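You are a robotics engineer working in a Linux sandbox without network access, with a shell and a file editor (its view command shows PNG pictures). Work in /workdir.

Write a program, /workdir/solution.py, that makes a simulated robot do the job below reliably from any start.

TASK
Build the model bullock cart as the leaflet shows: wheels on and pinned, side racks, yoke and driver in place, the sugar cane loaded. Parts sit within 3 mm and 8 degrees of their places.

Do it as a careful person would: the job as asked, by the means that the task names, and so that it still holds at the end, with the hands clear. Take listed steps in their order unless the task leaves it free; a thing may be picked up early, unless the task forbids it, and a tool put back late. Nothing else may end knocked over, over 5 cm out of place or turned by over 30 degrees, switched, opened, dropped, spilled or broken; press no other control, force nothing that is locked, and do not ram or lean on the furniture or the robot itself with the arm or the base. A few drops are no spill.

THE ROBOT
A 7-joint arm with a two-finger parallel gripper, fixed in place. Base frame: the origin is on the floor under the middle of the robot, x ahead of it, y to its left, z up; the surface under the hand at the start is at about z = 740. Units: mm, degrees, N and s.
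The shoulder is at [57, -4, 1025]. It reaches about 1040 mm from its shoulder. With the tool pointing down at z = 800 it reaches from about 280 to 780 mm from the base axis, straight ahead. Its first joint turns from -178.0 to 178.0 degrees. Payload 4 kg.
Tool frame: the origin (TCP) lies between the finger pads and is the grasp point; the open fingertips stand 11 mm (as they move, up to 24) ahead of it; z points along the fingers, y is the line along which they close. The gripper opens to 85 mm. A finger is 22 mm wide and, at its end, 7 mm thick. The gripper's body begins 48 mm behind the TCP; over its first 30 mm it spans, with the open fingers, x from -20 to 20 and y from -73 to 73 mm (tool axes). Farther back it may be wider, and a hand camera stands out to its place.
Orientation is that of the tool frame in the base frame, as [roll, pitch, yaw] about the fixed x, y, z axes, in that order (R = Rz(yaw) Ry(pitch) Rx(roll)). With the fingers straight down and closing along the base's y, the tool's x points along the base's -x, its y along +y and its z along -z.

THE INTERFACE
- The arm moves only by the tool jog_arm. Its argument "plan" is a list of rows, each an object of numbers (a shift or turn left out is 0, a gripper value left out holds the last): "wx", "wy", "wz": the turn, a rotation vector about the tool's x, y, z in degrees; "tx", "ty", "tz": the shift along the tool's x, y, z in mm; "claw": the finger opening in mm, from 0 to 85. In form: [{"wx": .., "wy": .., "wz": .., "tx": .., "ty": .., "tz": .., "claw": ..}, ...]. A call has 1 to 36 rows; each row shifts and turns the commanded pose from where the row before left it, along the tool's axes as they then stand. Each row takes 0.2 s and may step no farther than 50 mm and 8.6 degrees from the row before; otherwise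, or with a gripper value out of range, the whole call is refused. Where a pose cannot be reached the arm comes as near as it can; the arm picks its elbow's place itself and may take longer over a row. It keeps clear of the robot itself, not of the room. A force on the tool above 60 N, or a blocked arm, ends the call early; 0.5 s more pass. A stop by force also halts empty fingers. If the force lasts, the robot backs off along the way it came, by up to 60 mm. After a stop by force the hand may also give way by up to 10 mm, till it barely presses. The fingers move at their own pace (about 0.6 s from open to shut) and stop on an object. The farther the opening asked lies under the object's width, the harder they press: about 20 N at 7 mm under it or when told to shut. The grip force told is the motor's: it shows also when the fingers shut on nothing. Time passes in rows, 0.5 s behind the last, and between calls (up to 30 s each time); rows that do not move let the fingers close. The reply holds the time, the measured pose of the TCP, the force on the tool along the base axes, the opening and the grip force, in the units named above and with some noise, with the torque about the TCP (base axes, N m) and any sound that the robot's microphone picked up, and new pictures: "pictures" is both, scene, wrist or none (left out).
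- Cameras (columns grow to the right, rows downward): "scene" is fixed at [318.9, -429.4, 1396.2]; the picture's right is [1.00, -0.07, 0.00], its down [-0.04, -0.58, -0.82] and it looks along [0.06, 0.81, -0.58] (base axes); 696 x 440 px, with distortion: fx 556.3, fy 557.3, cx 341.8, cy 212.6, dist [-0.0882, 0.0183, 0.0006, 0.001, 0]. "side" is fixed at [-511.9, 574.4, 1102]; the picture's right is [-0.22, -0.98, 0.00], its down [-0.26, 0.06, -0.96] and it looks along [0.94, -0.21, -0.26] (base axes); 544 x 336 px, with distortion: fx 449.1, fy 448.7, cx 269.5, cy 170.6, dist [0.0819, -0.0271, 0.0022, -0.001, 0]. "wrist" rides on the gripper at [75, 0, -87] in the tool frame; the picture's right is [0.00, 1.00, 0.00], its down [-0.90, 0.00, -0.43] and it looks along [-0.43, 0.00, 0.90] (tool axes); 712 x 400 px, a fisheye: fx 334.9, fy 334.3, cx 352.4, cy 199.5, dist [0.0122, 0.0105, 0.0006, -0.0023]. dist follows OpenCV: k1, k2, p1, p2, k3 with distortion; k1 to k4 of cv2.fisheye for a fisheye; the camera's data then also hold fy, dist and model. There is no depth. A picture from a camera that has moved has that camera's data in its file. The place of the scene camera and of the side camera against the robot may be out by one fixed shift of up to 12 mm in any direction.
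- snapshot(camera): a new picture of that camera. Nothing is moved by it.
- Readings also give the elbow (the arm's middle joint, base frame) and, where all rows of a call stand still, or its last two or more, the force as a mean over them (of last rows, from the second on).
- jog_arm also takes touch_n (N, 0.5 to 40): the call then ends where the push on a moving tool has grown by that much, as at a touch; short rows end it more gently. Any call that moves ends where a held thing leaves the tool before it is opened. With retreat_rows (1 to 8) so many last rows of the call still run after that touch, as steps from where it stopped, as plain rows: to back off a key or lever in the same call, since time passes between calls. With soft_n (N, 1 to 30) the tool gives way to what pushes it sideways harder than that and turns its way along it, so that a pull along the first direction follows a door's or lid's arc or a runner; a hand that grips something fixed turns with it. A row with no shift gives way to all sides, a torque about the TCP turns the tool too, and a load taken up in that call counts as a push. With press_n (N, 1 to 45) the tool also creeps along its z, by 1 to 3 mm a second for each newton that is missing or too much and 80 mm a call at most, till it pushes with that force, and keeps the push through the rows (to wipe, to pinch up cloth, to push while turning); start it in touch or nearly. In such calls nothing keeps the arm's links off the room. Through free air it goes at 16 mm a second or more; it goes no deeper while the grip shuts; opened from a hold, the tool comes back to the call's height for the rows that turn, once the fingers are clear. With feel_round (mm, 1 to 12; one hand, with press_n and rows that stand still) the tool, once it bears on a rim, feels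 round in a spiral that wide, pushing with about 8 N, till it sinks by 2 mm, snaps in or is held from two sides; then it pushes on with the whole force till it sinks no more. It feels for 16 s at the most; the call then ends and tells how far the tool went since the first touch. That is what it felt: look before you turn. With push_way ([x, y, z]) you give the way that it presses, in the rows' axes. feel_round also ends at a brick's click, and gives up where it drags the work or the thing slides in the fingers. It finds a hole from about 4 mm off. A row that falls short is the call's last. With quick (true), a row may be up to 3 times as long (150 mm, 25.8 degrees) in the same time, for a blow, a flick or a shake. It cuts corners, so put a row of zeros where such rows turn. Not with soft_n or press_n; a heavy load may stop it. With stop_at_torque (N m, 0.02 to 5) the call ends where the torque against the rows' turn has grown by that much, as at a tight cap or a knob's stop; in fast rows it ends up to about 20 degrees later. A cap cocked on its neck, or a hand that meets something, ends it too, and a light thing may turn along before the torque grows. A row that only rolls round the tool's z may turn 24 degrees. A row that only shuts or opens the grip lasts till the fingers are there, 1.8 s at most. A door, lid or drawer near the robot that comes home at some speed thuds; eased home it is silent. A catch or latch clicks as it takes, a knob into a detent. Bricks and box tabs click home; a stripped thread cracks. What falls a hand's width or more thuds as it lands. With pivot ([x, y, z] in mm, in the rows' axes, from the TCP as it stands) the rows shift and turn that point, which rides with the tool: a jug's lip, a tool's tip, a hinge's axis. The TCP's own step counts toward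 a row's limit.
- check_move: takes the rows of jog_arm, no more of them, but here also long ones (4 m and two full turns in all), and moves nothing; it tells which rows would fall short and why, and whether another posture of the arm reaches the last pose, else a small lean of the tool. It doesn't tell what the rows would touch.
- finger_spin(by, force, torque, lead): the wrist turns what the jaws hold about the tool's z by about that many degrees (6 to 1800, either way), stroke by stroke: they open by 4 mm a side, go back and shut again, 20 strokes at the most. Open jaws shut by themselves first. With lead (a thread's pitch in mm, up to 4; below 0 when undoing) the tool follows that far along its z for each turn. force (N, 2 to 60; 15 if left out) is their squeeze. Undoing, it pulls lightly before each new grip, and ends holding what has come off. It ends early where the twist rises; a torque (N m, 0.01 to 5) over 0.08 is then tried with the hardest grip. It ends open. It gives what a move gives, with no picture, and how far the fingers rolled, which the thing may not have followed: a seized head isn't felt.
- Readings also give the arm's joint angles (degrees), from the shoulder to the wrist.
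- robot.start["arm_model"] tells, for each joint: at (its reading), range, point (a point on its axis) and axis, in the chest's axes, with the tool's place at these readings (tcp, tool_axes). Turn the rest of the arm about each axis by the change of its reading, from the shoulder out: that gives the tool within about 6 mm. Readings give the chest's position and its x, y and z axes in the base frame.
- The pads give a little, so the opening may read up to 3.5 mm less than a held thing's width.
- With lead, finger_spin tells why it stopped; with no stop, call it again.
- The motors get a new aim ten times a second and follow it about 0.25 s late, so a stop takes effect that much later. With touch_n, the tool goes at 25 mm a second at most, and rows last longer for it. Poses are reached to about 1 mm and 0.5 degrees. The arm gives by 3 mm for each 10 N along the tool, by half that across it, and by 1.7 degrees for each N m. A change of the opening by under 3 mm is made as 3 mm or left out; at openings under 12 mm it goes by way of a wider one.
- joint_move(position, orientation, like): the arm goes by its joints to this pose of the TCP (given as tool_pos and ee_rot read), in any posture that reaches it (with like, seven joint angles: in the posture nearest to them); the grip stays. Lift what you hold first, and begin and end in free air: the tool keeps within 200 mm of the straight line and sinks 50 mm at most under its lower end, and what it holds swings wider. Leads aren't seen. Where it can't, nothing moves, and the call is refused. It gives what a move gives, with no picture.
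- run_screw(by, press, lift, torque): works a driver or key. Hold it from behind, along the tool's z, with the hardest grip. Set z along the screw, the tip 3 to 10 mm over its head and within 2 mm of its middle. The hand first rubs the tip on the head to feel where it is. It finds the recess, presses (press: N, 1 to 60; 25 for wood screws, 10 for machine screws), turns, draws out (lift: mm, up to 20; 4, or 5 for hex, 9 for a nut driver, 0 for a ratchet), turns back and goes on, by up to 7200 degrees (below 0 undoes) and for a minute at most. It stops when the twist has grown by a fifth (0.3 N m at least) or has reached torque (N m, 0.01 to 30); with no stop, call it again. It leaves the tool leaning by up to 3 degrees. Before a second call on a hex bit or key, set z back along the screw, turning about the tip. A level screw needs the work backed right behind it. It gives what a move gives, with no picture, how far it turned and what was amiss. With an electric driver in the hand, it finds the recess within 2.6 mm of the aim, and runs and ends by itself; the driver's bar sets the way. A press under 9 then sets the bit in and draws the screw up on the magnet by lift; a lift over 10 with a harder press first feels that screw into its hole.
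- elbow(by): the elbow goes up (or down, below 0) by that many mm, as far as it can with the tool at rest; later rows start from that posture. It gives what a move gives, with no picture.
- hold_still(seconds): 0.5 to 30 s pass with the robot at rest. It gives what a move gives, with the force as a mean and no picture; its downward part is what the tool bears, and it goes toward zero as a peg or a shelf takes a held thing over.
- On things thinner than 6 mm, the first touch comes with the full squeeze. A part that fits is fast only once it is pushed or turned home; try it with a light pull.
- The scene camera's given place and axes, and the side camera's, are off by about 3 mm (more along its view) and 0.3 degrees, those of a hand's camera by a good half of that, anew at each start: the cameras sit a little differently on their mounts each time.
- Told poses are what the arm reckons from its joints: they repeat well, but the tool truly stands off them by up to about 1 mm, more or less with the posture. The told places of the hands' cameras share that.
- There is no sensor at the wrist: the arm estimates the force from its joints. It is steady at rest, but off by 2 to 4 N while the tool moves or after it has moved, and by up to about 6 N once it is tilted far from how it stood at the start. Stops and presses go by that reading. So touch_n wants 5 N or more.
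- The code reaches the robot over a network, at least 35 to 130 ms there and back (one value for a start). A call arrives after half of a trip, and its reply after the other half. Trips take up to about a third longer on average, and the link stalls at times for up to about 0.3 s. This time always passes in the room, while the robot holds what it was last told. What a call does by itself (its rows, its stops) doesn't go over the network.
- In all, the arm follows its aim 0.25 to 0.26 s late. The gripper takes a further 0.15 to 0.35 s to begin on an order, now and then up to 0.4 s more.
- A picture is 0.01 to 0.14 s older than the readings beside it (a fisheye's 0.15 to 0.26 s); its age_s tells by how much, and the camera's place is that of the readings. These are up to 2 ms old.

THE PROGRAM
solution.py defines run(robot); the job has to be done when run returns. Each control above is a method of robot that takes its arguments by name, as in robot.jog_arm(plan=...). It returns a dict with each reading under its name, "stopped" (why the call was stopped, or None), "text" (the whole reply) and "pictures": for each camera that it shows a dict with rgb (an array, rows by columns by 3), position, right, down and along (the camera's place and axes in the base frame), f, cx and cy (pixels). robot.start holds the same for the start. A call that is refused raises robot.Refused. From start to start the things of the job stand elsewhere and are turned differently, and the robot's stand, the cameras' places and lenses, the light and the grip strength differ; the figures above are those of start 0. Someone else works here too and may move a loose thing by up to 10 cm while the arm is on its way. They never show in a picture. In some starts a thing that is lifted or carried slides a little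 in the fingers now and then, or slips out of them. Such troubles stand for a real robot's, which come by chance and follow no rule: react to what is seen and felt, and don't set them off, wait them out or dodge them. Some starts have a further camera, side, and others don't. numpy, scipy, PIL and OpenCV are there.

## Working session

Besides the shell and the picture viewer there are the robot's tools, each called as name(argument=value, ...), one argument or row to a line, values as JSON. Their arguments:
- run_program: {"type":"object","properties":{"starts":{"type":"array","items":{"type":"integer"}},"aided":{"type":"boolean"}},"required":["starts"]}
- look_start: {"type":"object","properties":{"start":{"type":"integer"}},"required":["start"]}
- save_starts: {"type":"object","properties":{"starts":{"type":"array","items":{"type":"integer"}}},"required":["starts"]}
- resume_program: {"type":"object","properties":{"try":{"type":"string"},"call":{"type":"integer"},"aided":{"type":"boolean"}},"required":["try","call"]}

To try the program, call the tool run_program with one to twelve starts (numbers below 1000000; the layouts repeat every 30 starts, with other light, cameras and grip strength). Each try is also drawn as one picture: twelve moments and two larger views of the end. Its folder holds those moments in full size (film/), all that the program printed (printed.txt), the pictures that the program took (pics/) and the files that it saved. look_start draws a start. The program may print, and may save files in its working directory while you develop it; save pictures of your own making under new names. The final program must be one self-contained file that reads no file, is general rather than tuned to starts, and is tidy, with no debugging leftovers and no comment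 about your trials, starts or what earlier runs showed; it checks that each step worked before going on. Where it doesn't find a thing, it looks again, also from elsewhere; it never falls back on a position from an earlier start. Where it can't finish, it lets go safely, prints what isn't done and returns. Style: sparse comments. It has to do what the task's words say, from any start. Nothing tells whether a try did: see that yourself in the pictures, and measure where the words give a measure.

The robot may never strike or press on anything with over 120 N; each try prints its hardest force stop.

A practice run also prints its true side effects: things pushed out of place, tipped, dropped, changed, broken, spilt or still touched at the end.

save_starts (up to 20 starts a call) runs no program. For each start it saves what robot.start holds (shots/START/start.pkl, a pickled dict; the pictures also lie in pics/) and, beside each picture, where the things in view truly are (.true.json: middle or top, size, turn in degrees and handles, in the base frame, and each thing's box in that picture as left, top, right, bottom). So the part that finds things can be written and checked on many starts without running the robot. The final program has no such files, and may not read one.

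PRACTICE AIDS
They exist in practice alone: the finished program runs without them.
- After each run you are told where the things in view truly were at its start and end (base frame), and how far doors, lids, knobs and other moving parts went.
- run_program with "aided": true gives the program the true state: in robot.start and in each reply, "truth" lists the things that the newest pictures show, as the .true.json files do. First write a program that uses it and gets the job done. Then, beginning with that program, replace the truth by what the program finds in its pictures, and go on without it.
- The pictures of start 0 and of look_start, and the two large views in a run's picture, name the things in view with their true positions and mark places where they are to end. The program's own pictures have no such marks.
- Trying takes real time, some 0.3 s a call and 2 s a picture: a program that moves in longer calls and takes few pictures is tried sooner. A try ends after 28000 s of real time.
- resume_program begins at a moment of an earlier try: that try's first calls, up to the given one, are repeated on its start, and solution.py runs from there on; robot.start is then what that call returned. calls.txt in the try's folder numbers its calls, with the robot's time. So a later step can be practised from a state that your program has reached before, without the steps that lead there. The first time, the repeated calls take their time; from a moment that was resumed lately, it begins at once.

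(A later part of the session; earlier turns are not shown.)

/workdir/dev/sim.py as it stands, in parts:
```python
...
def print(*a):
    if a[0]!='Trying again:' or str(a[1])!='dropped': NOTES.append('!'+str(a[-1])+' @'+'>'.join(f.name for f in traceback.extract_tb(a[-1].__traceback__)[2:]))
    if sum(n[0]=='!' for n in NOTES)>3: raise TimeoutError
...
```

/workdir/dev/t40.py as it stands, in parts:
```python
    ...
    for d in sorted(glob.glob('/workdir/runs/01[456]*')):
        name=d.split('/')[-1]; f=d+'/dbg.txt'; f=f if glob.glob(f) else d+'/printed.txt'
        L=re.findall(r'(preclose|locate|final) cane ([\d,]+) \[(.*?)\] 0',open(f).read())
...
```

View /workdir/runs/020_start315/film.png

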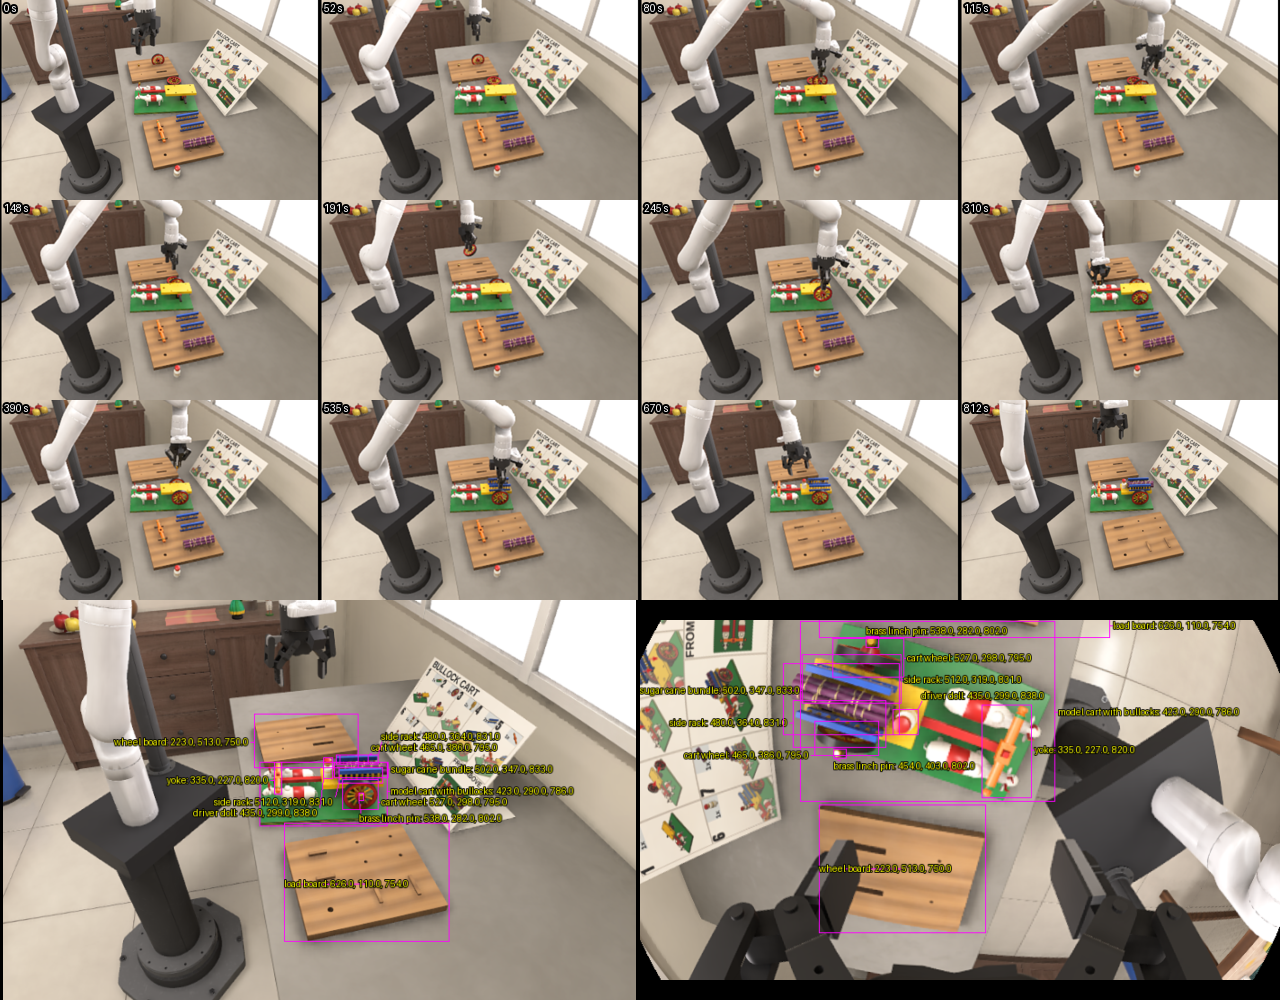

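run_program(
  starts=[325,326,327,328,329,332,330,331,333,337,342,343],
)

```text
start 325: the program ran to its end; ended at 754 s after 406 calls; force stops 0; side effects: none; picture: runs/021_start325/film.png
truly, at the start (base frame, mm): model cart with bullocks middle [504.0, 365.0, 786.0], turned -48.0 degrees; cart wheel middle [301.0, 647.0, 788.0], turned -45.0 degrees; brass linch pin middle [212.0, 559.0, 760.0], turned -45.0 degrees; cart wheel middle [372.0, 577.0, 788.0], turned -45.0 degrees; brass linch pin middle [461.0, 643.0, 754.0], turned -62.0 degrees; side rack middle [687.0, 292.0, 773.0], turned -45.0 degrees; side rack middle [730.0, 250.0, 773.0], turned -45.0 degrees; yoke middle [628.0, 161.0, 774.0], turned -45.0 degrees; driver doll middle [771.0, 32.0, 770.0], turned -4.0 degrees; sugar cane bundle middle [787.0, 187.0, 780.0], turned -45.0 degrees; load board middle [706.0, 190.0, 754.0], turned -45.0 degrees
truly, at the end (base frame, mm): model cart with bullocks middle [504.0, 365.0, 786.0], turned -49.0 degrees; cart wheel middle [607.0, 385.0, 795.0], turned -49.0 degrees; brass linch pin middle [621.0, 370.0, 802.0], turned -30.0 degrees; cart wheel middle [536.0, 466.0, 795.0], turned -49.0 degrees; brass linch pin middle [523.0, 481.0, 802.0], turned -137.0 degrees; side rack middle [552.0, 446.0, 831.0], turned -49.0 degrees; side rack middle [589.0, 404.0, 831.0], turned -48.0 degrees; yoke middle [423.0, 295.0, 820.0], turned 132.0 degrees; driver doll middle [516.0, 376.0, 838.0], turned -48.0 degrees; sugar cane bundle middle [576.0, 431.0, 833.0], turned -49.0 degrees
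The cart is built.

start 326: the program ran to its end; ended at 985 s after 467 calls; force stops 0; side effects: none; picture: runs/021_start326/film.png
truly, at the start (base frame, mm): model cart with bullocks middle [427.0, 508.0, 786.0], turned -25.0 degrees; cart wheel middle [100.0, 626.0, 782.0], turned 27.0 degrees; brass linch pin middle [141.0, 700.0, 760.0], turned -45.0 degrees; cart wheel middle [301.0, 718.0, 788.0], turned -45.0 degrees; brass linch pin middle [260.0, 582.0, 754.0], turned 136.0 degrees; side rack middle [614.0, 408.0, 773.0], turned -46.0 degrees; side rack middle [656.0, 364.0, 773.0], turned -46.0 degrees; yoke middle [552.0, 278.0, 774.0], turned -46.0 degrees; driver doll middle [716.0, 455.0, 770.0], turned -150.0 degrees; sugar cane bundle middle [711.0, 300.0, 780.0], turned -46.0 degrees; wheel board middle [223.0, 725.0, 750.0], turned -45.0 degrees
truly, at the end (base frame, mm): model cart with bullocks middle [413.0, 487.0, 786.0], turned -24.0 degrees; cart wheel middle [500.0, 546.0, 795.0], turned -24.0 degrees; brass linch pin middle [381.0, 599.0, 802.0], turned -159.0 degrees; cart wheel middle [398.0, 592.0, 795.0], turned -24.0 degrees; brass linch pin middle [517.0, 538.0, 802.0], turned 4.0 degrees; side rack middle [424.0, 581.0, 831.0], turned -24.0 degrees; side rack middle [475.0, 558.0, 831.0], turned -25.0 degrees; yoke middle [368.0, 389.0, 820.0], turned -24.0 degrees; driver doll middle [420.0, 502.0, 838.0], turned -25.0 degrees; sugar cane bundle middle [452.0, 576.0, 833.0], turned -24.0 degrees
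Trying again: no grip suits the pin
Trying again: no grip suits the pin
The cart is built.

start 327: the program ran to its end; ended at 686 s after 362 calls; force stops 0; side effects: none; picture: runs/021_start327/film.png
truly, at the start (base frame, mm): model cart with bullocks middle [425.0, 317.0, 786.0], turned -44.0 degrees; cart wheel middle [235.0, 585.0, 788.0], turned -45.0 degrees; brass linch pin middle [146.0, 496.0, 760.0], turned -45.0 degrees; cart wheel middle [306.0, 514.0, 788.0], turned -45.0 degrees; brass linch pin middle [401.0, 121.0, 754.0], turned -6.0 degrees; side rack middle [632.0, 196.0, 773.0], turned -45.0 degrees; side rack middle [674.0, 153.0, 773.0], turned -45.0 degrees; yoke middle [572.0, 65.0, 774.0], turned -45.0 degrees; driver doll middle [476.0, 173.0, 770.0], turned -21.0 degrees; sugar cane bundle middle [731.0, 90.0, 780.0], turned -45.0 degrees; load board middle [649.0, 93.0, 754.0], turned -45.0 degrees
truly, at the end (base frame, mm): model cart with bullocks middle [429.0, 312.0, 786.0], turned -46.0 degrees; cart wheel middle [455.0, 414.0, 795.0], turned -46.0 degrees; brass linch pin middle [442.0, 428.0, 802.0], turned 1.0 degrees; cart wheel middle [531.0, 336.0, 795.0], turned -46.0 degrees; brass linch pin middle [545.0, 322.0, 802.0], turned -157.0 degrees; side rack middle [513.0, 354.0, 831.0], turned -46.0 degrees; side rack middle [474.0, 396.0, 831.0], turned -46.0 degrees; yoke middle [351.0, 237.0, 820.0], turned 134.0 degrees; driver doll middle [440.0, 324.0, 838.0], turned -45.0 degrees; sugar cane bundle middle [499.0, 381.0, 833.0], turned 134.0 degrees; wheel board middle [227.0, 520.0, 750.0], turned -45.0 degrees
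The cart is built.

start 328: the program ran to its end; ended at 773 s after 389 calls; force stops 0; side effects: none; picture: runs/021_start328/film.png
truly, at the start (base frame, mm): model cart with bullocks middle [498.0, 355.0, 786.0], turned -51.0 degrees; cart wheel middle [471.0, 530.0, 752.0], turned 36.0 degrees; brass linch pin middle [217.0, 569.0, 760.0], turned -44.0 degrees; cart wheel middle [376.0, 591.0, 788.0], turned -44.0 degrees; brass linch pin middle [321.0, 402.0, 754.0], turned -120.0 degrees; side rack middle [698.0, 255.0, 773.0], turned -55.0 degrees; side rack middle [733.0, 206.0, 773.0], turned -55.0 degrees; yoke middle [617.0, 137.0, 774.0], turned -55.0 degrees; driver doll middle [771.0, 41.0, 770.0], turned -145.0 degrees; sugar cane bundle middle [778.0, 134.0, 780.0], turned -55.0 degrees; wheel board middle [298.0, 596.0, 750.0], turned -44.0 degrees
truly, at the end (base frame, mm): model cart with bullocks middle [498.0, 355.0, 786.0], turned -51.0 degrees; cart wheel middle [535.0, 454.0, 795.0], turned 129.0 degrees; brass linch pin middle [615.0, 353.0, 802.0], turned 137.0 degrees; cart wheel middle [603.0, 369.0, 795.0], turned -51.0 degrees; brass linch pin middle [523.0, 470.0, 802.0], turned -132.0 degrees; side rack middle [586.0, 390.0, 831.0], turned -51.0 degrees; side rack middle [552.0, 434.0, 831.0], turned -51.0 degrees; yoke middle [415.0, 288.0, 820.0], turned 129.0 degrees; driver doll middle [510.0, 365.0, 838.0], turned -51.0 degrees; sugar cane bundle middle [574.0, 417.0, 833.0], turned -52.0 degrees
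The cart is built.

start 329: the program ran to its end; ended at 706 s after 357 calls; force stops 0; side effects: none; picture: runs/021_start329/film.png
truly, at the start (base frame, mm): model cart with bullocks middle [414.0, 339.0, 786.0], turned -45.0 degrees; cart wheel middle [89.0, 690.0, 782.0], turned -55.0 degrees; brass linch pin middle [102.0, 468.0, 760.0], turned -40.0 degrees; cart wheel middle [260.0, 501.0, 788.0], turned -40.0 degrees; brass linch pin middle [241.0, 250.0, 754.0], turned 75.0 degrees; side rack middle [573.0, 247.0, 773.0], turned -45.0 degrees; side rack middle [615.0, 205.0, 773.0], turned -45.0 degrees; yoke middle [513.0, 117.0, 774.0], turned -45.0 degrees; driver doll middle [743.0, 105.0, 770.0], turned -142.0 degrees; sugar cane bundle middle [672.0, 141.0, 780.0], turned -45.0 degrees; load board middle [590.0, 145.0, 754.0], turned -45.0 degrees
truly, at the end (base frame, mm): model cart with bullocks middle [413.0, 339.0, 786.0], turned -45.0 degrees; cart wheel middle [440.0, 441.0, 795.0], turned -45.0 degrees; brass linch pin middle [425.0, 455.0, 802.0], turned -118.0 degrees; cart wheel middle [515.0, 365.0, 795.0], turned -45.0 degrees; brass linch pin middle [529.0, 350.0, 802.0], turned 164.0 degrees; side rack middle [496.0, 383.0, 831.0], turned -45.0 degrees; side rack middle [458.0, 422.0, 831.0], turned -45.0 degrees; yoke middle [337.0, 264.0, 820.0], turned 135.0 degrees; driver doll middle [425.0, 351.0, 838.0], turned -47.0 degrees; sugar cane bundle middle [482.0, 407.0, 833.0], turned -46.0 degrees; load board middle [590.0, 145.0, 754.0], turned -45.0 degrees; wheel board middle [181.0, 500.0, 750.0], turned -40.0 degrees
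The cart is built.

start 332: the program ran to its end; ended at 662 s after 366 calls; force stops 0; side effects: none; picture: runs/021_start332/film.png
truly, at the start (base frame, mm): model cart with bullocks middle [396.0, 424.0, 786.0], turned -45.0 degrees; cart wheel middle [77.0, 488.0, 782.0], turned 42.0 degrees; brass linch pin middle [106.0, 594.0, 760.0], turned -45.0 degrees; cart wheel middle [337.0, 541.0, 782.0], turned -37.0 degrees; brass linch pin middle [249.0, 453.0, 754.0], turned 62.0 degrees; side rack middle [606.0, 308.0, 773.0], turned -56.0 degrees; side rack middle [640.0, 258.0, 773.0], turned -56.0 degrees; yoke middle [523.0, 190.0, 774.0], turned -56.0 degrees; driver doll middle [454.0, 321.0, 770.0], turned 31.0 degrees; sugar cane bundle middle [684.0, 185.0, 780.0], turned -56.0 degrees; wheel board middle [187.0, 619.0, 750.0], turned -45.0 degrees
truly, at the end (base frame, mm): model cart with bullocks middle [396.0, 424.0, 786.0], turned -45.0 degrees; cart wheel middle [498.0, 450.0, 795.0], turned -45.0 degrees; brass linch pin middle [512.0, 436.0, 802.0], turned 40.0 degrees; cart wheel middle [422.0, 526.0, 795.0], turned -45.0 degrees; brass linch pin middle [407.0, 540.0, 802.0], turned 45.0 degrees; side rack middle [479.0, 468.0, 831.0], turned -45.0 degrees; side rack middle [439.0, 508.0, 831.0], turned -45.0 degrees; yoke middle [320.0, 349.0, 820.0], turned -44.0 degrees; driver doll middle [407.0, 437.0, 838.0], turned -44.0 degrees; sugar cane bundle middle [465.0, 494.0, 833.0], turned -45.0 degrees
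The cart is built.

start 330: the program ran to its end; ended at 654 s after 345 calls; force stops 0; side effects: none; picture: runs/021_start330/film.png
truly, at the start (base frame, mm): model cart with bullocks middle [358.0, 360.0, 786.0], turned -48.0 degrees; cart wheel middle [24.0, 479.0, 782.0], turned 14.0 degrees; brass linch pin middle [71.0, 559.0, 760.0], turned -45.0 degrees; cart wheel middle [230.0, 577.0, 788.0], turned -45.0 degrees; brass linch pin middle [426.0, 596.0, 754.0], turned -54.0 degrees; side rack middle [556.0, 264.0, 773.0], turned -38.0 degrees; side rack middle [603.0, 227.0, 773.0], turned -38.0 degrees; yoke middle [511.0, 127.0, 774.0], turned -38.0 degrees; driver doll middle [427.0, 92.0, 770.0], turned 80.0 degrees; sugar cane bundle middle [666.0, 170.0, 780.0], turned -38.0 degrees; load board middle [585.0, 165.0, 754.0], turned -38.0 degrees
truly, at the end (base frame, mm): model cart with bullocks middle [358.0, 360.0, 786.0], turned -48.0 degrees; cart wheel middle [461.0, 380.0, 795.0], turned -48.0 degrees; brass linch pin middle [375.0, 476.0, 802.0], turned -150.0 degrees; cart wheel middle [388.0, 461.0, 795.0], turned -48.0 degrees; brass linch pin middle [474.0, 366.0, 802.0], turned 116.0 degrees; side rack middle [406.0, 441.0, 831.0], turned -48.0 degrees; side rack middle [444.0, 400.0, 831.0], turned -48.0 degrees; yoke middle [277.0, 289.0, 820.0], turned 132.0 degrees; driver doll middle [369.0, 371.0, 838.0], turned -47.0 degrees; sugar cane bundle middle [430.0, 425.0, 833.0], turned -48.0 degrees; load board middle [585.0, 165.0, 754.0], turned -38.0 degrees
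The cart is built.

start 331: the program ran to its end; ended at 969 s after 476 calls; force stops 0; side effects: none; picture: runs/021_start331/film.png
truly, at the start (base frame, mm): model cart with bullocks middle [411.0, 376.0, 786.0], turned -48.0 degrees; cart wheel middle [230.0, 647.0, 788.0], turned -45.0 degrees; brass linch pin middle [141.0, 559.0, 760.0], turned -45.0 degrees; cart wheel middle [325.0, 491.0, 782.0], turned 139.0 degrees; brass linch pin middle [225.0, 372.0, 754.0], turned -24.0 degrees; side rack middle [631.0, 256.0, 773.0], turned -46.0 degrees; side rack middle [673.0, 213.0, 773.0], turned -46.0 degrees; yoke middle [569.0, 127.0, 774.0], turned -46.0 degrees; driver doll middle [536.0, 322.0, 770.0], turned -146.0 degrees; sugar cane bundle middle [728.0, 148.0, 780.0], turned -46.0 degrees; load board middle [647.0, 153.0, 754.0], turned -46.0 degrees
truly, at the end (base frame, mm): model cart with bullocks middle [411.0, 376.0, 786.0], turned -48.0 degrees; cart wheel middle [514.0, 396.0, 795.0], turned 132.0 degrees; brass linch pin middle [429.0, 490.0, 802.0], turned 89.0 degrees; cart wheel middle [442.0, 477.0, 795.0], turned 132.0 degrees; brass linch pin middle [528.0, 382.0, 802.0], turned -146.0 degrees; side rack middle [460.0, 458.0, 831.0], turned -48.0 degrees; side rack middle [497.0, 416.0, 831.0], turned -48.0 degrees; yoke middle [331.0, 304.0, 820.0], turned -48.0 degrees; driver doll middle [423.0, 387.0, 838.0], turned -48.0 degrees; sugar cane bundle middle [484.0, 442.0, 833.0], turned 132.0 degrees; wheel board middle [223.0, 583.0, 750.0], turned -45.0 degrees
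Trying again: the wheel slipped out of the fingers
The cart is built.

start 333: the program ran to its end; ended at 734 s after 389 calls; force stops 0; side effects: none; picture: runs/021_start333/film.png
truly, at the start (base frame, mm): model cart with bullocks middle [552.0, 321.0, 786.0], turned -29.0 degrees; cart wheel middle [336.0, 612.0, 788.0], turned -45.0 degrees; brass linch pin middle [247.0, 523.0, 760.0], turned -45.0 degrees; cart wheel middle [350.0, 362.0, 782.0], turned 142.0 degrees; brass linch pin middle [252.0, 380.0, 754.0], turned -2.0 degrees; side rack middle [738.0, 237.0, 773.0], turned -40.0 degrees; side rack middle [784.0, 199.0, 773.0], turned -40.0 degrees; yoke middle [690.0, 101.0, 774.0], turned -40.0 degrees; driver doll middle [560.0, 76.0, 770.0], turned 89.0 degrees; sugar cane bundle middle [846.0, 140.0, 780.0], turned -40.0 degrees; load board middle [765.0, 137.0, 754.0], turned -40.0 degrees
truly, at the end (base frame, mm): model cart with bullocks middle [552.0, 321.0, 786.0], turned -29.0 degrees; cart wheel middle [644.0, 373.0, 795.0], turned -29.0 degrees; brass linch pin middle [660.0, 363.0, 802.0], turned -98.0 degrees; cart wheel middle [550.0, 426.0, 795.0], turned 151.0 degrees; brass linch pin middle [532.0, 437.0, 802.0], turned 122.0 degrees; side rack middle [572.0, 414.0, 831.0], turned -29.0 degrees; side rack middle [621.0, 386.0, 831.0], turned -29.0 degrees; yoke middle [500.0, 227.0, 820.0], turned -29.0 degrees; driver doll middle [559.0, 336.0, 838.0], turned -30.0 degrees; sugar cane bundle middle [600.0, 408.0, 833.0], turned -29.0 degrees
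The cart is built.

start 337: the program ran to its end; ended at 748 s after 396 calls; force stops 0; side effects: none; picture: runs/021_start337/film.png
truly, at the start (base frame, mm): model cart with bullocks middle [441.0, 428.0, 786.0], turned -45.0 degrees; cart wheel middle [197.0, 865.0, 782.0], turned 106.0 degrees; brass linch pin middle [141.0, 629.0, 760.0], turned -45.0 degrees; cart wheel middle [226.0, 466.0, 782.0], turned 150.0 degrees; brass linch pin middle [326.0, 556.0, 754.0], turned -78.0 degrees; side rack middle [602.0, 353.0, 773.0], turned -34.0 degrees; side rack middle [652.0, 319.0, 773.0], turned -34.0 degrees; yoke middle [568.0, 213.0, 774.0], turned -34.0 degrees; driver doll middle [704.0, 109.0, 770.0], turned 89.0 degrees; sugar cane bundle middle [719.0, 268.0, 780.0], turned -34.0 degrees; load board middle [639.0, 256.0, 754.0], turned -34.0 degrees
truly, at the end (base frame, mm): model cart with bullocks middle [441.0, 428.0, 786.0], turned -45.0 degrees; cart wheel middle [465.0, 531.0, 795.0], turned 135.0 degrees; brass linch pin middle [452.0, 544.0, 802.0], turned 151.0 degrees; cart wheel middle [542.0, 454.0, 795.0], turned 135.0 degrees; brass linch pin middle [558.0, 440.0, 802.0], turned -62.0 degrees; side rack middle [524.0, 472.0, 831.0], turned -45.0 degrees; side rack middle [485.0, 512.0, 831.0], turned -45.0 degrees; yoke middle [366.0, 351.0, 820.0], turned 135.0 degrees; driver doll middle [452.0, 440.0, 838.0], turned -45.0 degrees; sugar cane bundle middle [510.0, 498.0, 833.0], turned -45.0 degrees; load board middle [639.0, 256.0, 754.0], turned -34.0 degrees
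The cart is built.

start 342: the program ran to its end; ended at 777 s after 407 calls; force stops 0; side effects: none; picture: runs/021_start342/film.png
truly, at the start (base frame, mm): model cart with bullocks middle [469.0, 429.0, 786.0], turned -41.0 degrees; cart wheel middle [231.0, 670.0, 788.0], turned -38.0 degrees; brass linch pin middle [154.0, 571.0, 760.0], turned -38.0 degrees; cart wheel middle [399.0, 862.0, 782.0], turned -141.0 degrees; brass linch pin middle [451.0, 661.0, 754.0], turned -102.0 degrees; side rack middle [648.0, 316.0, 773.0], turned -47.0 degrees; side rack middle [688.0, 272.0, 773.0], turned -47.0 degrees; yoke middle [582.0, 188.0, 774.0], turned -47.0 degrees; driver doll middle [518.0, 291.0, 770.0], turned -100.0 degrees; sugar cane bundle middle [742.0, 206.0, 780.0], turned -47.0 degrees; wheel board middle [231.0, 605.0, 750.0], turned -38.0 degrees
truly, at the end (base frame, mm): model cart with bullocks middle [470.0, 429.0, 786.0], turned -42.0 degrees; cart wheel middle [490.0, 532.0, 795.0], turned -41.0 degrees; brass linch pin middle [474.0, 546.0, 802.0], turned 117.0 degrees; cart wheel middle [570.0, 461.0, 795.0], turned -42.0 degrees; brass linch pin middle [585.0, 448.0, 802.0], turned -11.0 degrees; side rack middle [550.0, 478.0, 831.0], turned -42.0 degrees; side rack middle [508.0, 515.0, 831.0], turned -42.0 degrees; yoke middle [398.0, 348.0, 820.0], turned 138.0 degrees; driver doll middle [480.0, 442.0, 838.0], turned -42.0 degrees; sugar cane bundle middle [534.0, 502.0, 833.0], turned -41.0 degrees
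The cart is built.

start 343: the program ran to its end; ended at 781 s after 404 calls; force stops 0; side effects: none; picture: runs/021_start343/film.png
truly, at the start (base frame, mm): model cart with bullocks middle [474.0, 393.0, 786.0], turned -50.0 degrees; cart wheel middle [169.0, 824.0, 782.0], turned 151.0 degrees; brass linch pin middle [177.0, 594.0, 760.0], turned -45.0 degrees; cart wheel middle [231.0, 436.0, 782.0], turned -133.0 degrees; brass linch pin middle [344.0, 446.0, 754.0], turned 152.0 degrees; side rack middle [671.0, 317.0, 773.0], turned -43.0 degrees; side rack middle [715.0, 276.0, 773.0], turned -43.0 degrees; yoke middle [616.0, 185.0, 774.0], turned -43.0 degrees; driver doll middle [482.0, 148.0, 770.0], turned -40.0 degrees; sugar cane bundle middle [774.0, 215.0, 780.0], turned -43.0 degrees; load board middle [693.0, 216.0, 754.0], turned -43.0 degrees
truly, at the end (base frame, mm): model cart with bullocks middle [474.0, 395.0, 786.0], turned -50.0 degrees; cart wheel middle [578.0, 411.0, 795.0], turned 130.0 degrees; brass linch pin middle [590.0, 397.0, 802.0], turned -95.0 degrees; cart wheel middle [508.0, 495.0, 795.0], turned 130.0 degrees; brass linch pin middle [495.0, 510.0, 802.0], turned 140.0 degrees; side rack middle [525.0, 475.0, 831.0], turned -50.0 degrees; side rack middle [560.0, 432.0, 831.0], turned -50.0 degrees; yoke middle [391.0, 325.0, 820.0], turned 130.0 degrees; driver doll middle [486.0, 406.0, 838.0], turned -50.0 degrees; sugar cane bundle middle [548.0, 458.0, 833.0], turned -50.0 degrees
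The cart is built.
```

```bash
cd /workdir; cat > /tmp/r021.txt <<'E'
325: model cart with bullocks middle [504.0, 365.0, 786.0], turned -49.0 degrees; cart wheel middle [607.0, 385.0, 795.0], turned -49.0 degrees; brass linch pin middle [621.0, 370.0, 802.0], turned -30.0 degrees; cart wheel middle [536.0, 466.0, 795.0], turned -49.0 degrees; brass linch pin middle [523.0, 481.0, 802.0], turned -137.0 degrees; side rack middle [552.0, 446.0, 831.0], turned -49.0 degrees; side rack middle [589.0, 404.0, 831.0], turned -48.0 degrees; yoke middle [423.0, 295.0, 820.0], turned 132.0 degrees; driver doll middle [516.0, 376.0, 838.0], turned -48.0 degrees; sugar cane bundle middle [576.0, 431.0, 833.0], turned -49.0 degrees
326: model cart with bullocks middle [413.0, 487.0, 786.0], turned -24.0 degrees; cart wheel middle [500.0, 546.0, 795.0], turned -24.0 degrees; brass linch pin middle [381.0, 599.0, 802.0], turned -159.0 degrees; cart wheel middle [398.0, 592.0, 795.0], turned -24.0 degrees; brass linch pin middle [517.0, 538.0, 802.0], turned 4.0 degrees; side rack middle [424.0, 581.0, 831.0], turned -24.0 degrees; side rack middle [475.0, 558.0, 831.0], turned -25.0 degrees; yoke middle [368.0, 389.0, 820.0], turned -24.0 degrees; driver doll middle [420.0, 502.0, 838.0], turned -25.0 degrees; sugar cane bundle middle [452.0, 576.0, 833.0], turned -24.0 degrees
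327: model cart with bullocks middle [429.0, 312.0, 786.0], turned -46.0 degrees; cart wheel middle [455.0, 414.0, 795.0], turned -46.0 degrees; brass linch pin middle [442.0, 428.0, 802.0], turned 1.0 degrees; cart wheel middle [531.0, 336.0, 795.0], turned -46.0 degrees; brass linch pin middle [545.0, 322.0, 802.0], turned -157.0 degrees; side rack middle [513.0, 354.0, 831.0], turned -46.0 degrees; side rack middle [474.0, 396.0, 831.0], turned -46.0 degrees; yoke middle [351.0, 237.0, 820.0], turned 134.0 degrees; driver doll middle [440.0, 324.0, 838.0], turned -45.0 degrees; sugar cane bundle middle [499.0, 381.0, 833.0], turned 134.0 degrees
328: model cart with bullocks middle [498.0, 355.0, 786.0], turned -51.0 degrees; cart wheel middle [535.0, 454.0, 795.0], turned 129.0 degrees; brass linch pin middle [615.0, 353.0, 802.0], turned 137.0 degrees; cart wheel middle [603.0, 369.0, 795.0], turned -51.0 degrees; brass linch pin middle [523.0, 470.0, 802.0], turned -132.0 degrees; side rack middle [586.0, 390.0, 831.0], turned -51.0 degrees; side rack middle [552.0, 434.0, 831.0], turned -51.0 degrees; yoke middle [415.0, 288.0, 820.0], turned 129.0 degrees; driver doll middle [510.0, 365.0, 838.0], turned -51.0 degrees; sugar cane bundle middle [574.0, 417.0, 833.0], turned -52.0 degrees
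329: model cart with bullocks middle [413.0, 339.0, 786.0], turned -45.0 degrees; cart wheel middle [440.0, 441.0, 795.0], turned -45.0 degrees; brass linch pin middle [425.0, 455.0, 802.0], turned -118.0 degrees; cart wheel middle [515.0, 365.0, 795.0], turned -45.0 degrees; brass linch pin middle [529.0, 350.0, 802.0], turned 164.0 degrees; side rack middle [496.0, 383.0, 831.0], turned -45.0 degrees; side rack middle [458.0, 422.0, 831.0], turned -45.0 degrees; yoke middle [337.0, 264.0, 820.0], turned 135.0 degrees; driver doll middle [425.0, 351.0, 838.0], turned -47.0 degrees; sugar cane bundle middle [482.0, 407.0, 833.0], turned -46.0 degrees
332: model cart with bullocks middle [396.0, 424.0, 786.0], turned -45.0 degrees; cart wheel middle [498.0, 450.0, 795.0], turned -45.0 degrees; brass linch pin middle [512.0, 436.0, 802.0], turned 40.0 degrees; cart wheel middle [422.0, 526.0, 795.0], turned -45.0 degrees; brass linch pin middle [407.0, 540.0, 802.0], turned 45.0 degrees; side rack middle [479.0, 468.0, 831.0], turned -45.0 degrees; side rack middle [439.0, 508.0, 831.0], turned -45.0 degrees; yoke middle [320.0, 349.0, 820.0], turned -44.0 degrees; driver doll middle [407.0, 437.0, 838.0], turned -44.0 degrees; sugar cane bundle middle [465.0, 494.0, 833.0], turned -45.0 degrees
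330: model cart with bullocks middle [358.0, 360.0, 786.0], turned -48.0 degrees; cart wheel middle [461.0, 380.0, 795.0], turned -48.0 degrees; brass linch pin middle [375.0, 476.0, 802.0], turned -150.0 degrees; cart wheel middle [388.0, 461.0, 795.0], turned -48.0 degrees; brass linch pin middle [474.0, 366.0, 802.0], turned 116.0 degrees; side rack middle [406.0, 441.0, 831.0], turned -48.0 degrees; side rack middle [444.0, 400.0, 831.0], turned -48.0 degrees; yoke middle [277.0, 289.0, 820.0], turned 132.0 degrees; driver doll middle [369.0, 371.0, 838.0], turned -47.0 degrees; sugar cane bundle middle [430.0, 425.0, 833.0], turned -48.0 degrees
331: model cart with bullocks middle [411.0, 376.0, 786.0], turned -48.0 degrees; cart wheel middle [514.0, 396.0, 795.0], turned 132.0 degrees; brass linch pin middle [429.0, 490.0, 802.0], turned 89.0 degrees; cart wheel middle [442.0, 477.0, 795.0], turned 132.0 degrees; brass linch pin middle [528.0, 382.0, 802.0], turned -146.0 degrees; side rack middle [460.0, 458.0, 831.0], turned -48.0 degrees; side rack middle [497.0, 416.0, 831.0], turned -48.0 degrees; yoke middle [331.0, 304.0, 820.0], turned -48.0 degrees; driver doll middle [423.0, 387.0, 838.0], turned -48.0 degrees; sugar cane bundle middle [484.0, 442.0, 833.0], turned 132.0 degrees
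333: model cart with bullocks middle [552.0, 321.0, 786.0], turned -29.0 degrees; cart wheel middle [644.0, 373.0, 795.0], turned -29.0 degrees; brass linch pin middle [660.0, 363.0, 802.0], turned -98.0 degrees; cart wheel middle [550.0, 426.0, 795.0], turned 151.0 degrees; brass linch pin middle [532.0, 437.0, 802.0], turned 122.0 degrees; side rack middle [572.0, 414.0, 831.0], turned -29.0 degrees; side rack middle [621.0, 386.0, 831.0], turned -29.0 degrees; yoke middle [500.0, 227.0, 820.0], turned -29.0 degrees; driver doll middle [559.0, 336.0, 838.0], turned -30.0 degrees; sugar cane bundle middle [600.0, 408.0, 833.0], turned -29.0 degrees
337: model cart with bullocks middle [441.0, 428.0, 786.0], turned -45.0 degrees; cart wheel middle [465.0, 531.0, 795.0], turned 135.0 degrees; brass linch pin middle [452.0, 544.0, 802.0], turned 151.0 degrees; cart wheel middle [542.0, 454.0, 795.0], turned 135.0 degrees; brass linch pin middle [558.0, 440.0, 802.0], turned -62.0 degrees; side rack middle [524.0, 472.0, 831.0], turned -45.0 degrees; side rack middle [485.0, 512.0, 831.0], turned -45.0 degrees; yoke middle [366.0, 351.0, 820.0], turned 135.0 degrees; driver doll middle [452.0, 440.0, 838.0], turned -45.0 degrees; sugar cane bundle middle [510.0, 498.0, 833.0], turned -45.0 degrees
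342: model cart with bullocks middle [470.0, 429.0, 786.0], turned -42.0 degrees; cart wheel middle [490.0, 532.0, 795.0], turned -41.0 degrees; brass linch pin middle [474.0, 546.0, 802.0], turned 117.0 degrees; cart wheel middle [570.0, 461.0, 795.0], turned -42.0 degrees; brass linch pin middle [585.0, 448.0, 802.0], turned -11.0 degrees; side rack middle [550.0, 478.0, 831.0], turned -42.0 degrees; side rack middle [508.0, 515.0, 831.0], turned -42.0 degrees; yoke middle [398.0, 348.0, 820.0], turned 138.0 degrees; driver doll middle [480.0, 442.0, 838.0], turned -42.0 degrees; sugar cane bundle middle [534.0, 502.0, 833.0], turned -41.0 degrees
343: model cart with bullocks middle [474.0, 395.0, 786.0], turned -50.0 degrees; cart wheel middle [578.0, 411.0, 795.0], turned 130.0 degrees; brass linch pin middle [590.0, 397.0, 802.0], turned -95.0 degrees; cart wheel middle [508.0, 495.0, 795.0], turned 130.0 degrees; brass linch pin middle [495.0, 510.0, 802.0], turned 140.0 degrees; side rack middle [525.0, 475.0, 831.0], turned -50.0 degrees; side rack middle [560.0, 432.0, 831.0], turned -50.0 degrees; yoke middle [391.0, 325.0, 820.0], turned 130.0 degrees; driver doll middle [486.0, 406.0, 838.0], turned -50.0 degrees; sugar cane bundle middle [548.0, 458.0, 833.0], turned -50.0 degrees
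E
python dev/check.py /tmp/r021.txt; cmp solution.py /tmp/final_019.py && echo same; grep -nE "open\(|dbg|pickle|truth|import " solution.py; grep -nE "#|\"\"\"" solution.py | head -150
```

```text
325 OK  9 1.4 mm 1 deg | whe 1.2/0 whe 1.1/0 pin 0.9/0 pin 0.6/0 rac 1.0/0 rac 0.9/1 yok 1.0/1 dol 0.6/1 cane 1.4/0 [-1.4 -0.2  0. ]
326 OK  9 2.2 mm 1 deg | whe 1.7/0 whe 2.2/0 pin 0.9/0 pin 0.8/0 rac 0.3/0 rac 0.2/-1 yok 0.8/0 dol 1.1/-1 cane 0.5/0 [-0.4 -0.3  0. ]
327 OK  9 1.2 mm 1 deg | whe 1.2/0 whe 1.0/0 pin 0.5/0 pin 0.4/0 rac 0.9/0 rac 0.9/0 yok 0.3/0 dol 0.7/1 cane 0.8/0 [-0.5  0.7  0. ]
328 OK  9 1.2 mm 1 deg | whe 1.0/0 whe 1.1/0 pin 0.7/0 pin 0.7/0 rac 0.4/0 rac 0.8/0 yok 1.2/0 dol 1.1/0 cane 0.9/-1 [-0.9 -0.1  0. ]
329 OK  9 1.5 mm 2 deg | whe 1.5/0 whe 1.3/0 pin 0.5/0 pin 0.5/0 rac 0.9/0 rac 0.8/0 yok 1.2/0 dol 0.8/-2 cane 1.1/-1 [ 0.4 -1.1  0. ]
332 OK  9 1.6 mm 1 deg | whe 1.0/0 whe 1.6/0 pin 0.2/0 pin 0.9/0 rac 0.6/0 rac 0.6/0 yok 1.3/1 dol 1.2/1 cane 0.5/0 [-0.   0.5  0. ]
330 OK  9 1.1 mm 1 deg | whe 1.0/0 whe 1.1/0 pin 0.0/0 pin 0.6/0 rac 0.6/0 rac 0.7/0 yok 0.8/0 dol 0.7/1 cane 0.8/0 [ 0.4 -0.6  0. ]
331 OK  9 1.8 mm 0 deg | whe 1.2/0 whe 1.0/0 pin 1.8/0 pin 0.7/0 rac 0.8/0 rac 0.3/0 yok 0.4/0 dol 0.6/0 cane 0.5/0 [-0.2  0.4  0. ]
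333 OK  9 1.7 mm 1 deg | whe 1.2/0 whe 1.7/0 pin 1.1/0 pin 0.9/0 rac 0.4/0 rac 0.5/0 yok 1.0/0 dol 1.2/-1 cane 1.5/0 [-0.6  1.4  0. ]
337 OK  9 1.6 mm 0 deg | whe 1.6/0 whe 1.6/0 pin 0.4/0 pin 0.6/0 rac 0.7/0 rac 0.3/0 yok 1.0/0 dol 0.9/0 cane 0.6/0 [-0.4  0.5  0. ]
342 OK  9 1.8 mm 1 deg | whe 1.8/1 whe 1.0/0 pin 0.3/0 pin 0.6/0 rac 0.3/0 rac 0.5/0 yok 0.5/0 dol 0.9/0 cane 0.4/1 [ 0.  -0.4  0. ]
343 OK  9 1.4 mm 0 deg | whe 1.4/0 whe 1.1/0 pin 0.6/0 pin 0.4/0 rac 0.6/0 rac 0.6/0 yok 0.5/0 dol 0.6/0 cane 0.3/0 [ 0.  -0.3  0. ]
same
6:from collections import namedtuple
7:from contextlib import suppress
8:from functools import cached_property, lru_cache
9:from itertools import product
11:import cv2
12:import numpy as np
13:from scipy.ndimage import gaussian_filter1d, median_filter
14:from scipy.spatial import ConvexHull
15:from scipy.spatial.transform import Rotation
1:"""Builds the model bullock cart: wheels, linch pins, side racks, yoke, driver, sugar cane.
5:"""
25:    """A step didn't work; the table is looked over before going on."""
29:    """The held part can't go in as planned."""
32:# ---------------------------------------------------------------- geometry
39:    """Pose (or poses) from a shift and a rotation vector."""
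65:    """Shifts a pose and turns it about its own origin, along the base axes."""
77:    """The shortest turn from one direction to another, as a step."""
110:    """A convex piece of one colour."""
131:        """Rows of point, normal, colour."""
141:        """Rows of point, direction, the normals on both sides, length, colour."""
162:    """Turned piece; the profile lists (place along the axis, radius)."""
179:    """Depth and colour of what the rays meet first, given (solids, pose) pairs."""
194:# ---------------------------------------------------------------- models
196:# Ranges of hue, saturation and brightness (relative to the table's); overexposed pixels count as the brightest.
256:        """For each outlook, which dots the thing itself leaves in sight."""
265:    """Origin on the table under the axle's middle; the bullocks stand towards -y."""
280:    """Origin at the middle of its foot; it leans back towards +y and is known by the green in its pictures."""
323:    """It faces its -y."""
332:    """Seven sticks with pale cut ends, tied in two places."""
347:    """How far the fingertips stand ahead of the TCP."""
357:    """The fingers as the camera sees them, in the tool frame; the pads come first."""
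374:    """All of the gripper and the wrist that could touch something."""
392:    """Tool poses in the part's frame, with the camera on either side, that put the fingertips at `tip`."""
403:    """Slanted grips on a round part, with one corner of the pads at (x, z)."""
446:# The turns under which a part looks the same.
454:# How a part can be set down for a new grip; the yoke, set down on an edge, falls upright.
461:    """A part's place. It goes in along `way` with up to `push` N, engages `entry` mm before it is home,
462:    and may be let go any of the `drops` short of that."""
477:# What stands on the table, in the order in which it is best told from the rest.
481:# ---------------------------------------------------------------- vision
484:    """How well each cell of the colour cube, in units of the table's grey, suits each colour."""
505:    """What is learnt about the wrist camera: its seat on the tool and its colour cast."""
531:        """Each pixel's cell in the colour cube."""
550:        """How much each of a board's pixels is like the wood round it, or like a shadow on that."""
565:        """The picture's detail at a thing's points, scaled so that the product of two samples is their likeness."""
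596:        """Row and column of pixels, and which of them lie in the picture."""
611:        """Notes how far the known things are, and how well they account for each pixel."""
621:        """Per pose: the share of the dots in sight, of those that suit their pixel, and of those that are news."""
637:        """Pairs points on the body's outline with the picture's edges, up to `reach` pixels away."""
686:    """Random search for the pose that covers most of the thing's colours."""
698:    """Poses that put a point of the thing's key colour on a pixel of that colour; half are set square to `heading`."""
727:    """The likeliest poses of a thing, given what the views have been told is there already."""
749:    """Robust least squares for a step that is expected within `spread` of zero."""
766:    """Fits the body's outline to the pictures; returns the share of the outline that meets an edge.
769:    """
788:    """Finds how the camera truly sits from where the finger pads appear."""
802:    """Per degree round the doll's head at the height of its eyes: how dark a spot is there, and how well seen."""
813:    """The bearing in which the doll looks, and how plainly both eyes were seen."""
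820:# ---------------------------------------------------------------- what is where
830:    """The same pose, with a round part's x axis pointing up or else away from the robot, like a board's y axis."""
839:    """The pose with its most nearly upright axis set upright, if that takes only a small turn."""
853:    """How deep a part would reach into the table, or into a board but for its pegs."""
884:        """A lost part is searched for anew; the big things keep their last known places."""
889:        """What is on the cart goes with it."""
896:        """Refines a pose and judges it; the views must have been told of the others."""
912:        """Colour and outline speak for a pose; floating in the air or being askew speaks against it."""
952:        """Finds a known thing again at or near its place."""
972:        """Whether the pictures show the body's place without it; the views must have been told of all bodies."""
989:        """Follows things that were moved, and forgets the parts that these views don't show any more."""
996:            # A gleam on a thing that isn't known yet may have been taken for a pin.
1016:        """A part's offset from a seat, in the cart's axes, and its angle to it."""
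1025:# ---------------------------------------------------------------- planning
1037:    """The last joint's angle with the elbow up, or None where the arm can't take the pose that way."""
1060:    """Bearing, radius, height, lean and twist of a tool pose; paths are straight in these."""
1076:    """The tool at a point, leaning away from the robot."""
1106:    """What it costs to pass close by things; infinite where one would be touched."""
1147:    """Poses from home back along the seat's way, and up from there."""
1153:    if seat.sideways and abs(hold[1, 2]) < 0.9:  # a wheel goes on only when held by its rim
1173:    """The cheapest pick, given what it would cost to put the part down from each grip."""
1192:    """What is in the way of a part going to its seat."""
1198:    """What it costs to serve the seats from plain grips, with the cart at this pose and no loose part in the way."""
1210:    """How a part could be held, cheapest first: rows of cost, pose in the tool frame and width."""
1216:    """Free places on the boards to set a part down at."""
1228:    """The spots that can be served from these holds, by total cost, up to `slack` above the cheapest."""
1242:    """Where to set a part down so that it can go to one of the seats from there, or after one more such stop."""
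1258:    """Tool poses that lift a part: straight up, or first out from under what hangs over it."""
1271:    """The path with the hand leaning to one side between its ends."""
1276:    """Poses that take the tool to the goal: straight if that is near, or else over the top of everything.
1279:    """
1316:# ---------------------------------------------------------------- the arm
1333:        """Runs through the poses; returns the reason if it was stopped."""
1359:        """Goes to a high pose with the elbow up, whatever the posture was."""
1366:# ---------------------------------------------------------------- the job
1380:    # ------------------------------------------------------------ moving and looking
1413:        """A picture from the first of these poses that has room, in a list."""
1421:        """The share of a thing that nothing hides from the camera at this tool pose."""
1429:        """Two pictures of a thing from behind a tool pose, one of them from the side."""
1442:        """The tool pose at a thing from behind which it shows best."""
1476:        """Surveys the table from ever new places while one of these things is missing."""
1487:        """Finds a thing from behind a tool pose, or else from another side."""
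1497:    # ------------------------------------------------------------ taking a part
1500:        """Picks a part up in a grip from which it can go to the seat, whose pose is in the base frame."""
1544:        """Shuts the fingers, which centre the part and square it to themselves."""
1564:        """Draws the held part off the axle if it is on one, and lifts it."""
1577:        """Notices whether the held part has slid or swung, by comparing with how it seemed when it was gripped."""
1600:    # ------------------------------------------------------------ putting a part down
1615:        """Brings the held part to just before a seat on the base body, looking at both as it comes."""
1643:        """Lowers the held part into its hole, trying round about where it meets the rim."""
1654:                if seat.kind == "cane":  # no hole guides it
1661:        """Touches the held wheel down on the table; returns the tool's height at which its bore meets the axle."""
1676:        """Moves the held wheel along the axle; returns how far the light cart gave way."""
1750:        """Sets a part down on a board, to have it out of the way or to take it in another grip."""
1769:        """Draws the cart by its deck to a place where these seats can be served."""
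1794:    # ------------------------------------------------------------ the driver's facing
1797:        """By how much the doll has to be turned to look ahead."""
1830:    # ------------------------------------------------------------ the steps
1836:        """Does the next thing needed to get a part into one of these seats, which take the same kind."""
1868:        """Looks the finished model over; a part that doesn't show plainly in its place gets a closer look."""
1883:        """Does the next step; true once all is done."""
1912:        """Works through the steps; returns what stopped it, if anything did."""
1929:        """Lays down what is still held, and lifts the hand clear."""
```

View /workdir/runs/021_start326/film.png

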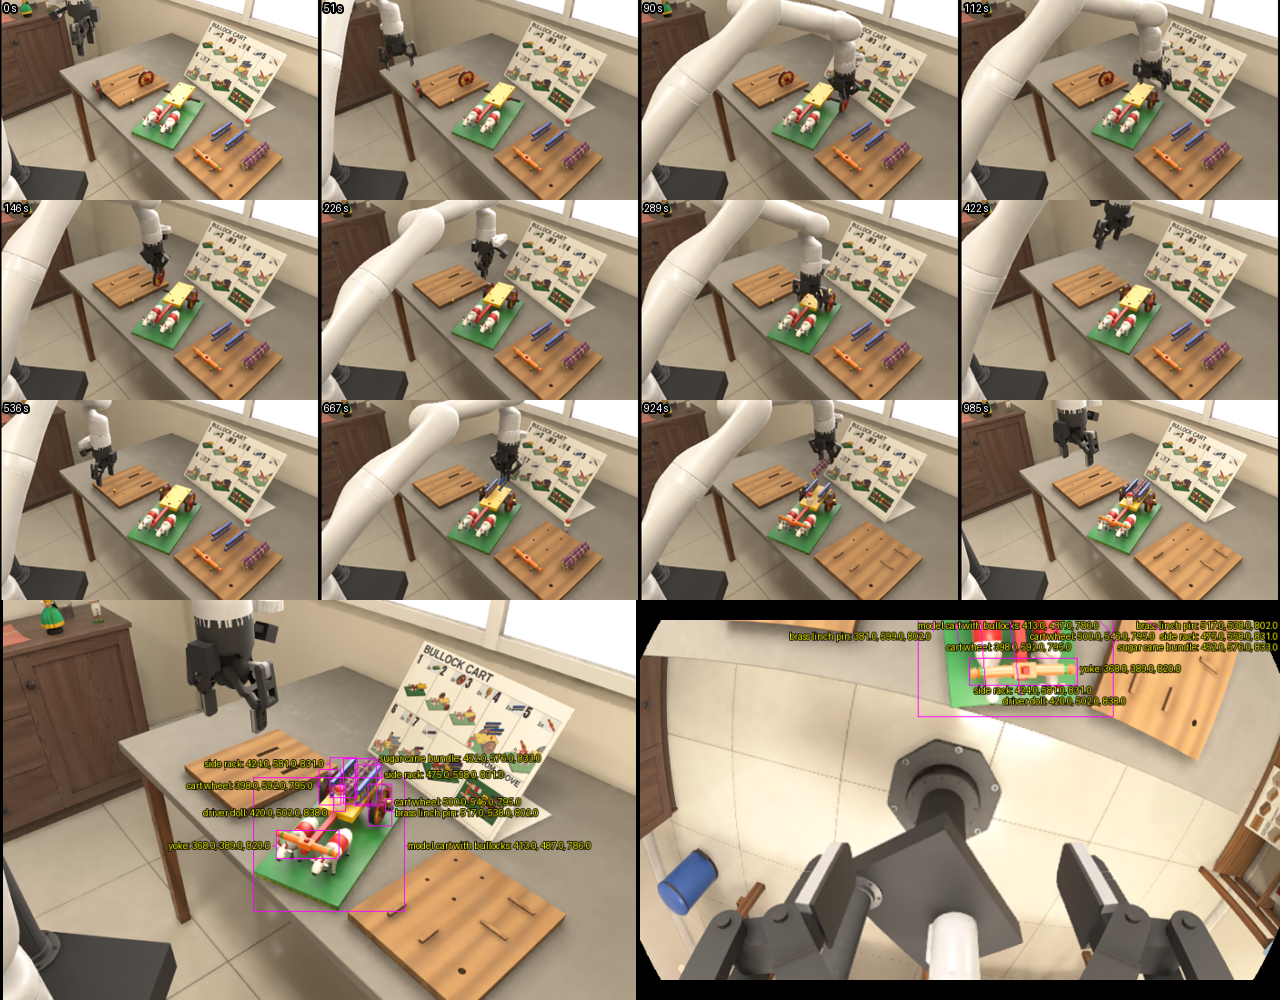

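```bash
cd /workdir; ls -d runs/019_* runs/020_* runs/021_* | wc -l; grep -l "The cart is built" runs/0{19,20,21}_*/printed.txt | wc -l; grep "Trying again" runs/0{19,20,21}_*/printed.txt | sed 's#runs/##; s#/printed.txt##'; echo; grep -l slipped runs/0{19,20,21}_*/printed.txt | wc -l; grep -h slipped runs/0{19,20,21}_*/printed.txt | wc -l; for d in runs/0{19,20,21}_*; do cmp -s $d/solution.py solution.py || echo differs $d; done; python -c "import ast;ast.parse(open('solution.py').read());print('ok')"
```

```text
36
36
019_start301:Trying again: the driver slipped out of the fingers
019_start301:Trying again: the wheel slipped out of the fingers
019_start301:Trying again: the rack doesn't go in
019_start301:Trying again: the driver slipped out of the fingers
019_start301:Trying again: the cane slipped out of the fingers
019_start303:Trying again: the yoke slipped out of the fingers
019_start306:Trying again: no grip suits the cane
019_start307:Trying again: the pin slipped out of the fingers
019_start309:Trying again: the wheel doesn't go onto the axle
019_start311:Trying again: the cane isn't between the fingers
019_start312:Trying again: the rack slipped out of the fingers
019_start312:Trying again: the fingers didn't close on the rack
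020_start313:Trying again: the pin slipped out of the fingers
020_start313:Trying again: the yoke slipped out of the fingers
020_start320:Trying again: the cane isn't between the fingers
021_start326:Trying again: no grip suits the pin
021_start326:Trying again: no grip suits the pin
021_start331:Trying again: the wheel slipped out of the fingers

6
10
ok
```

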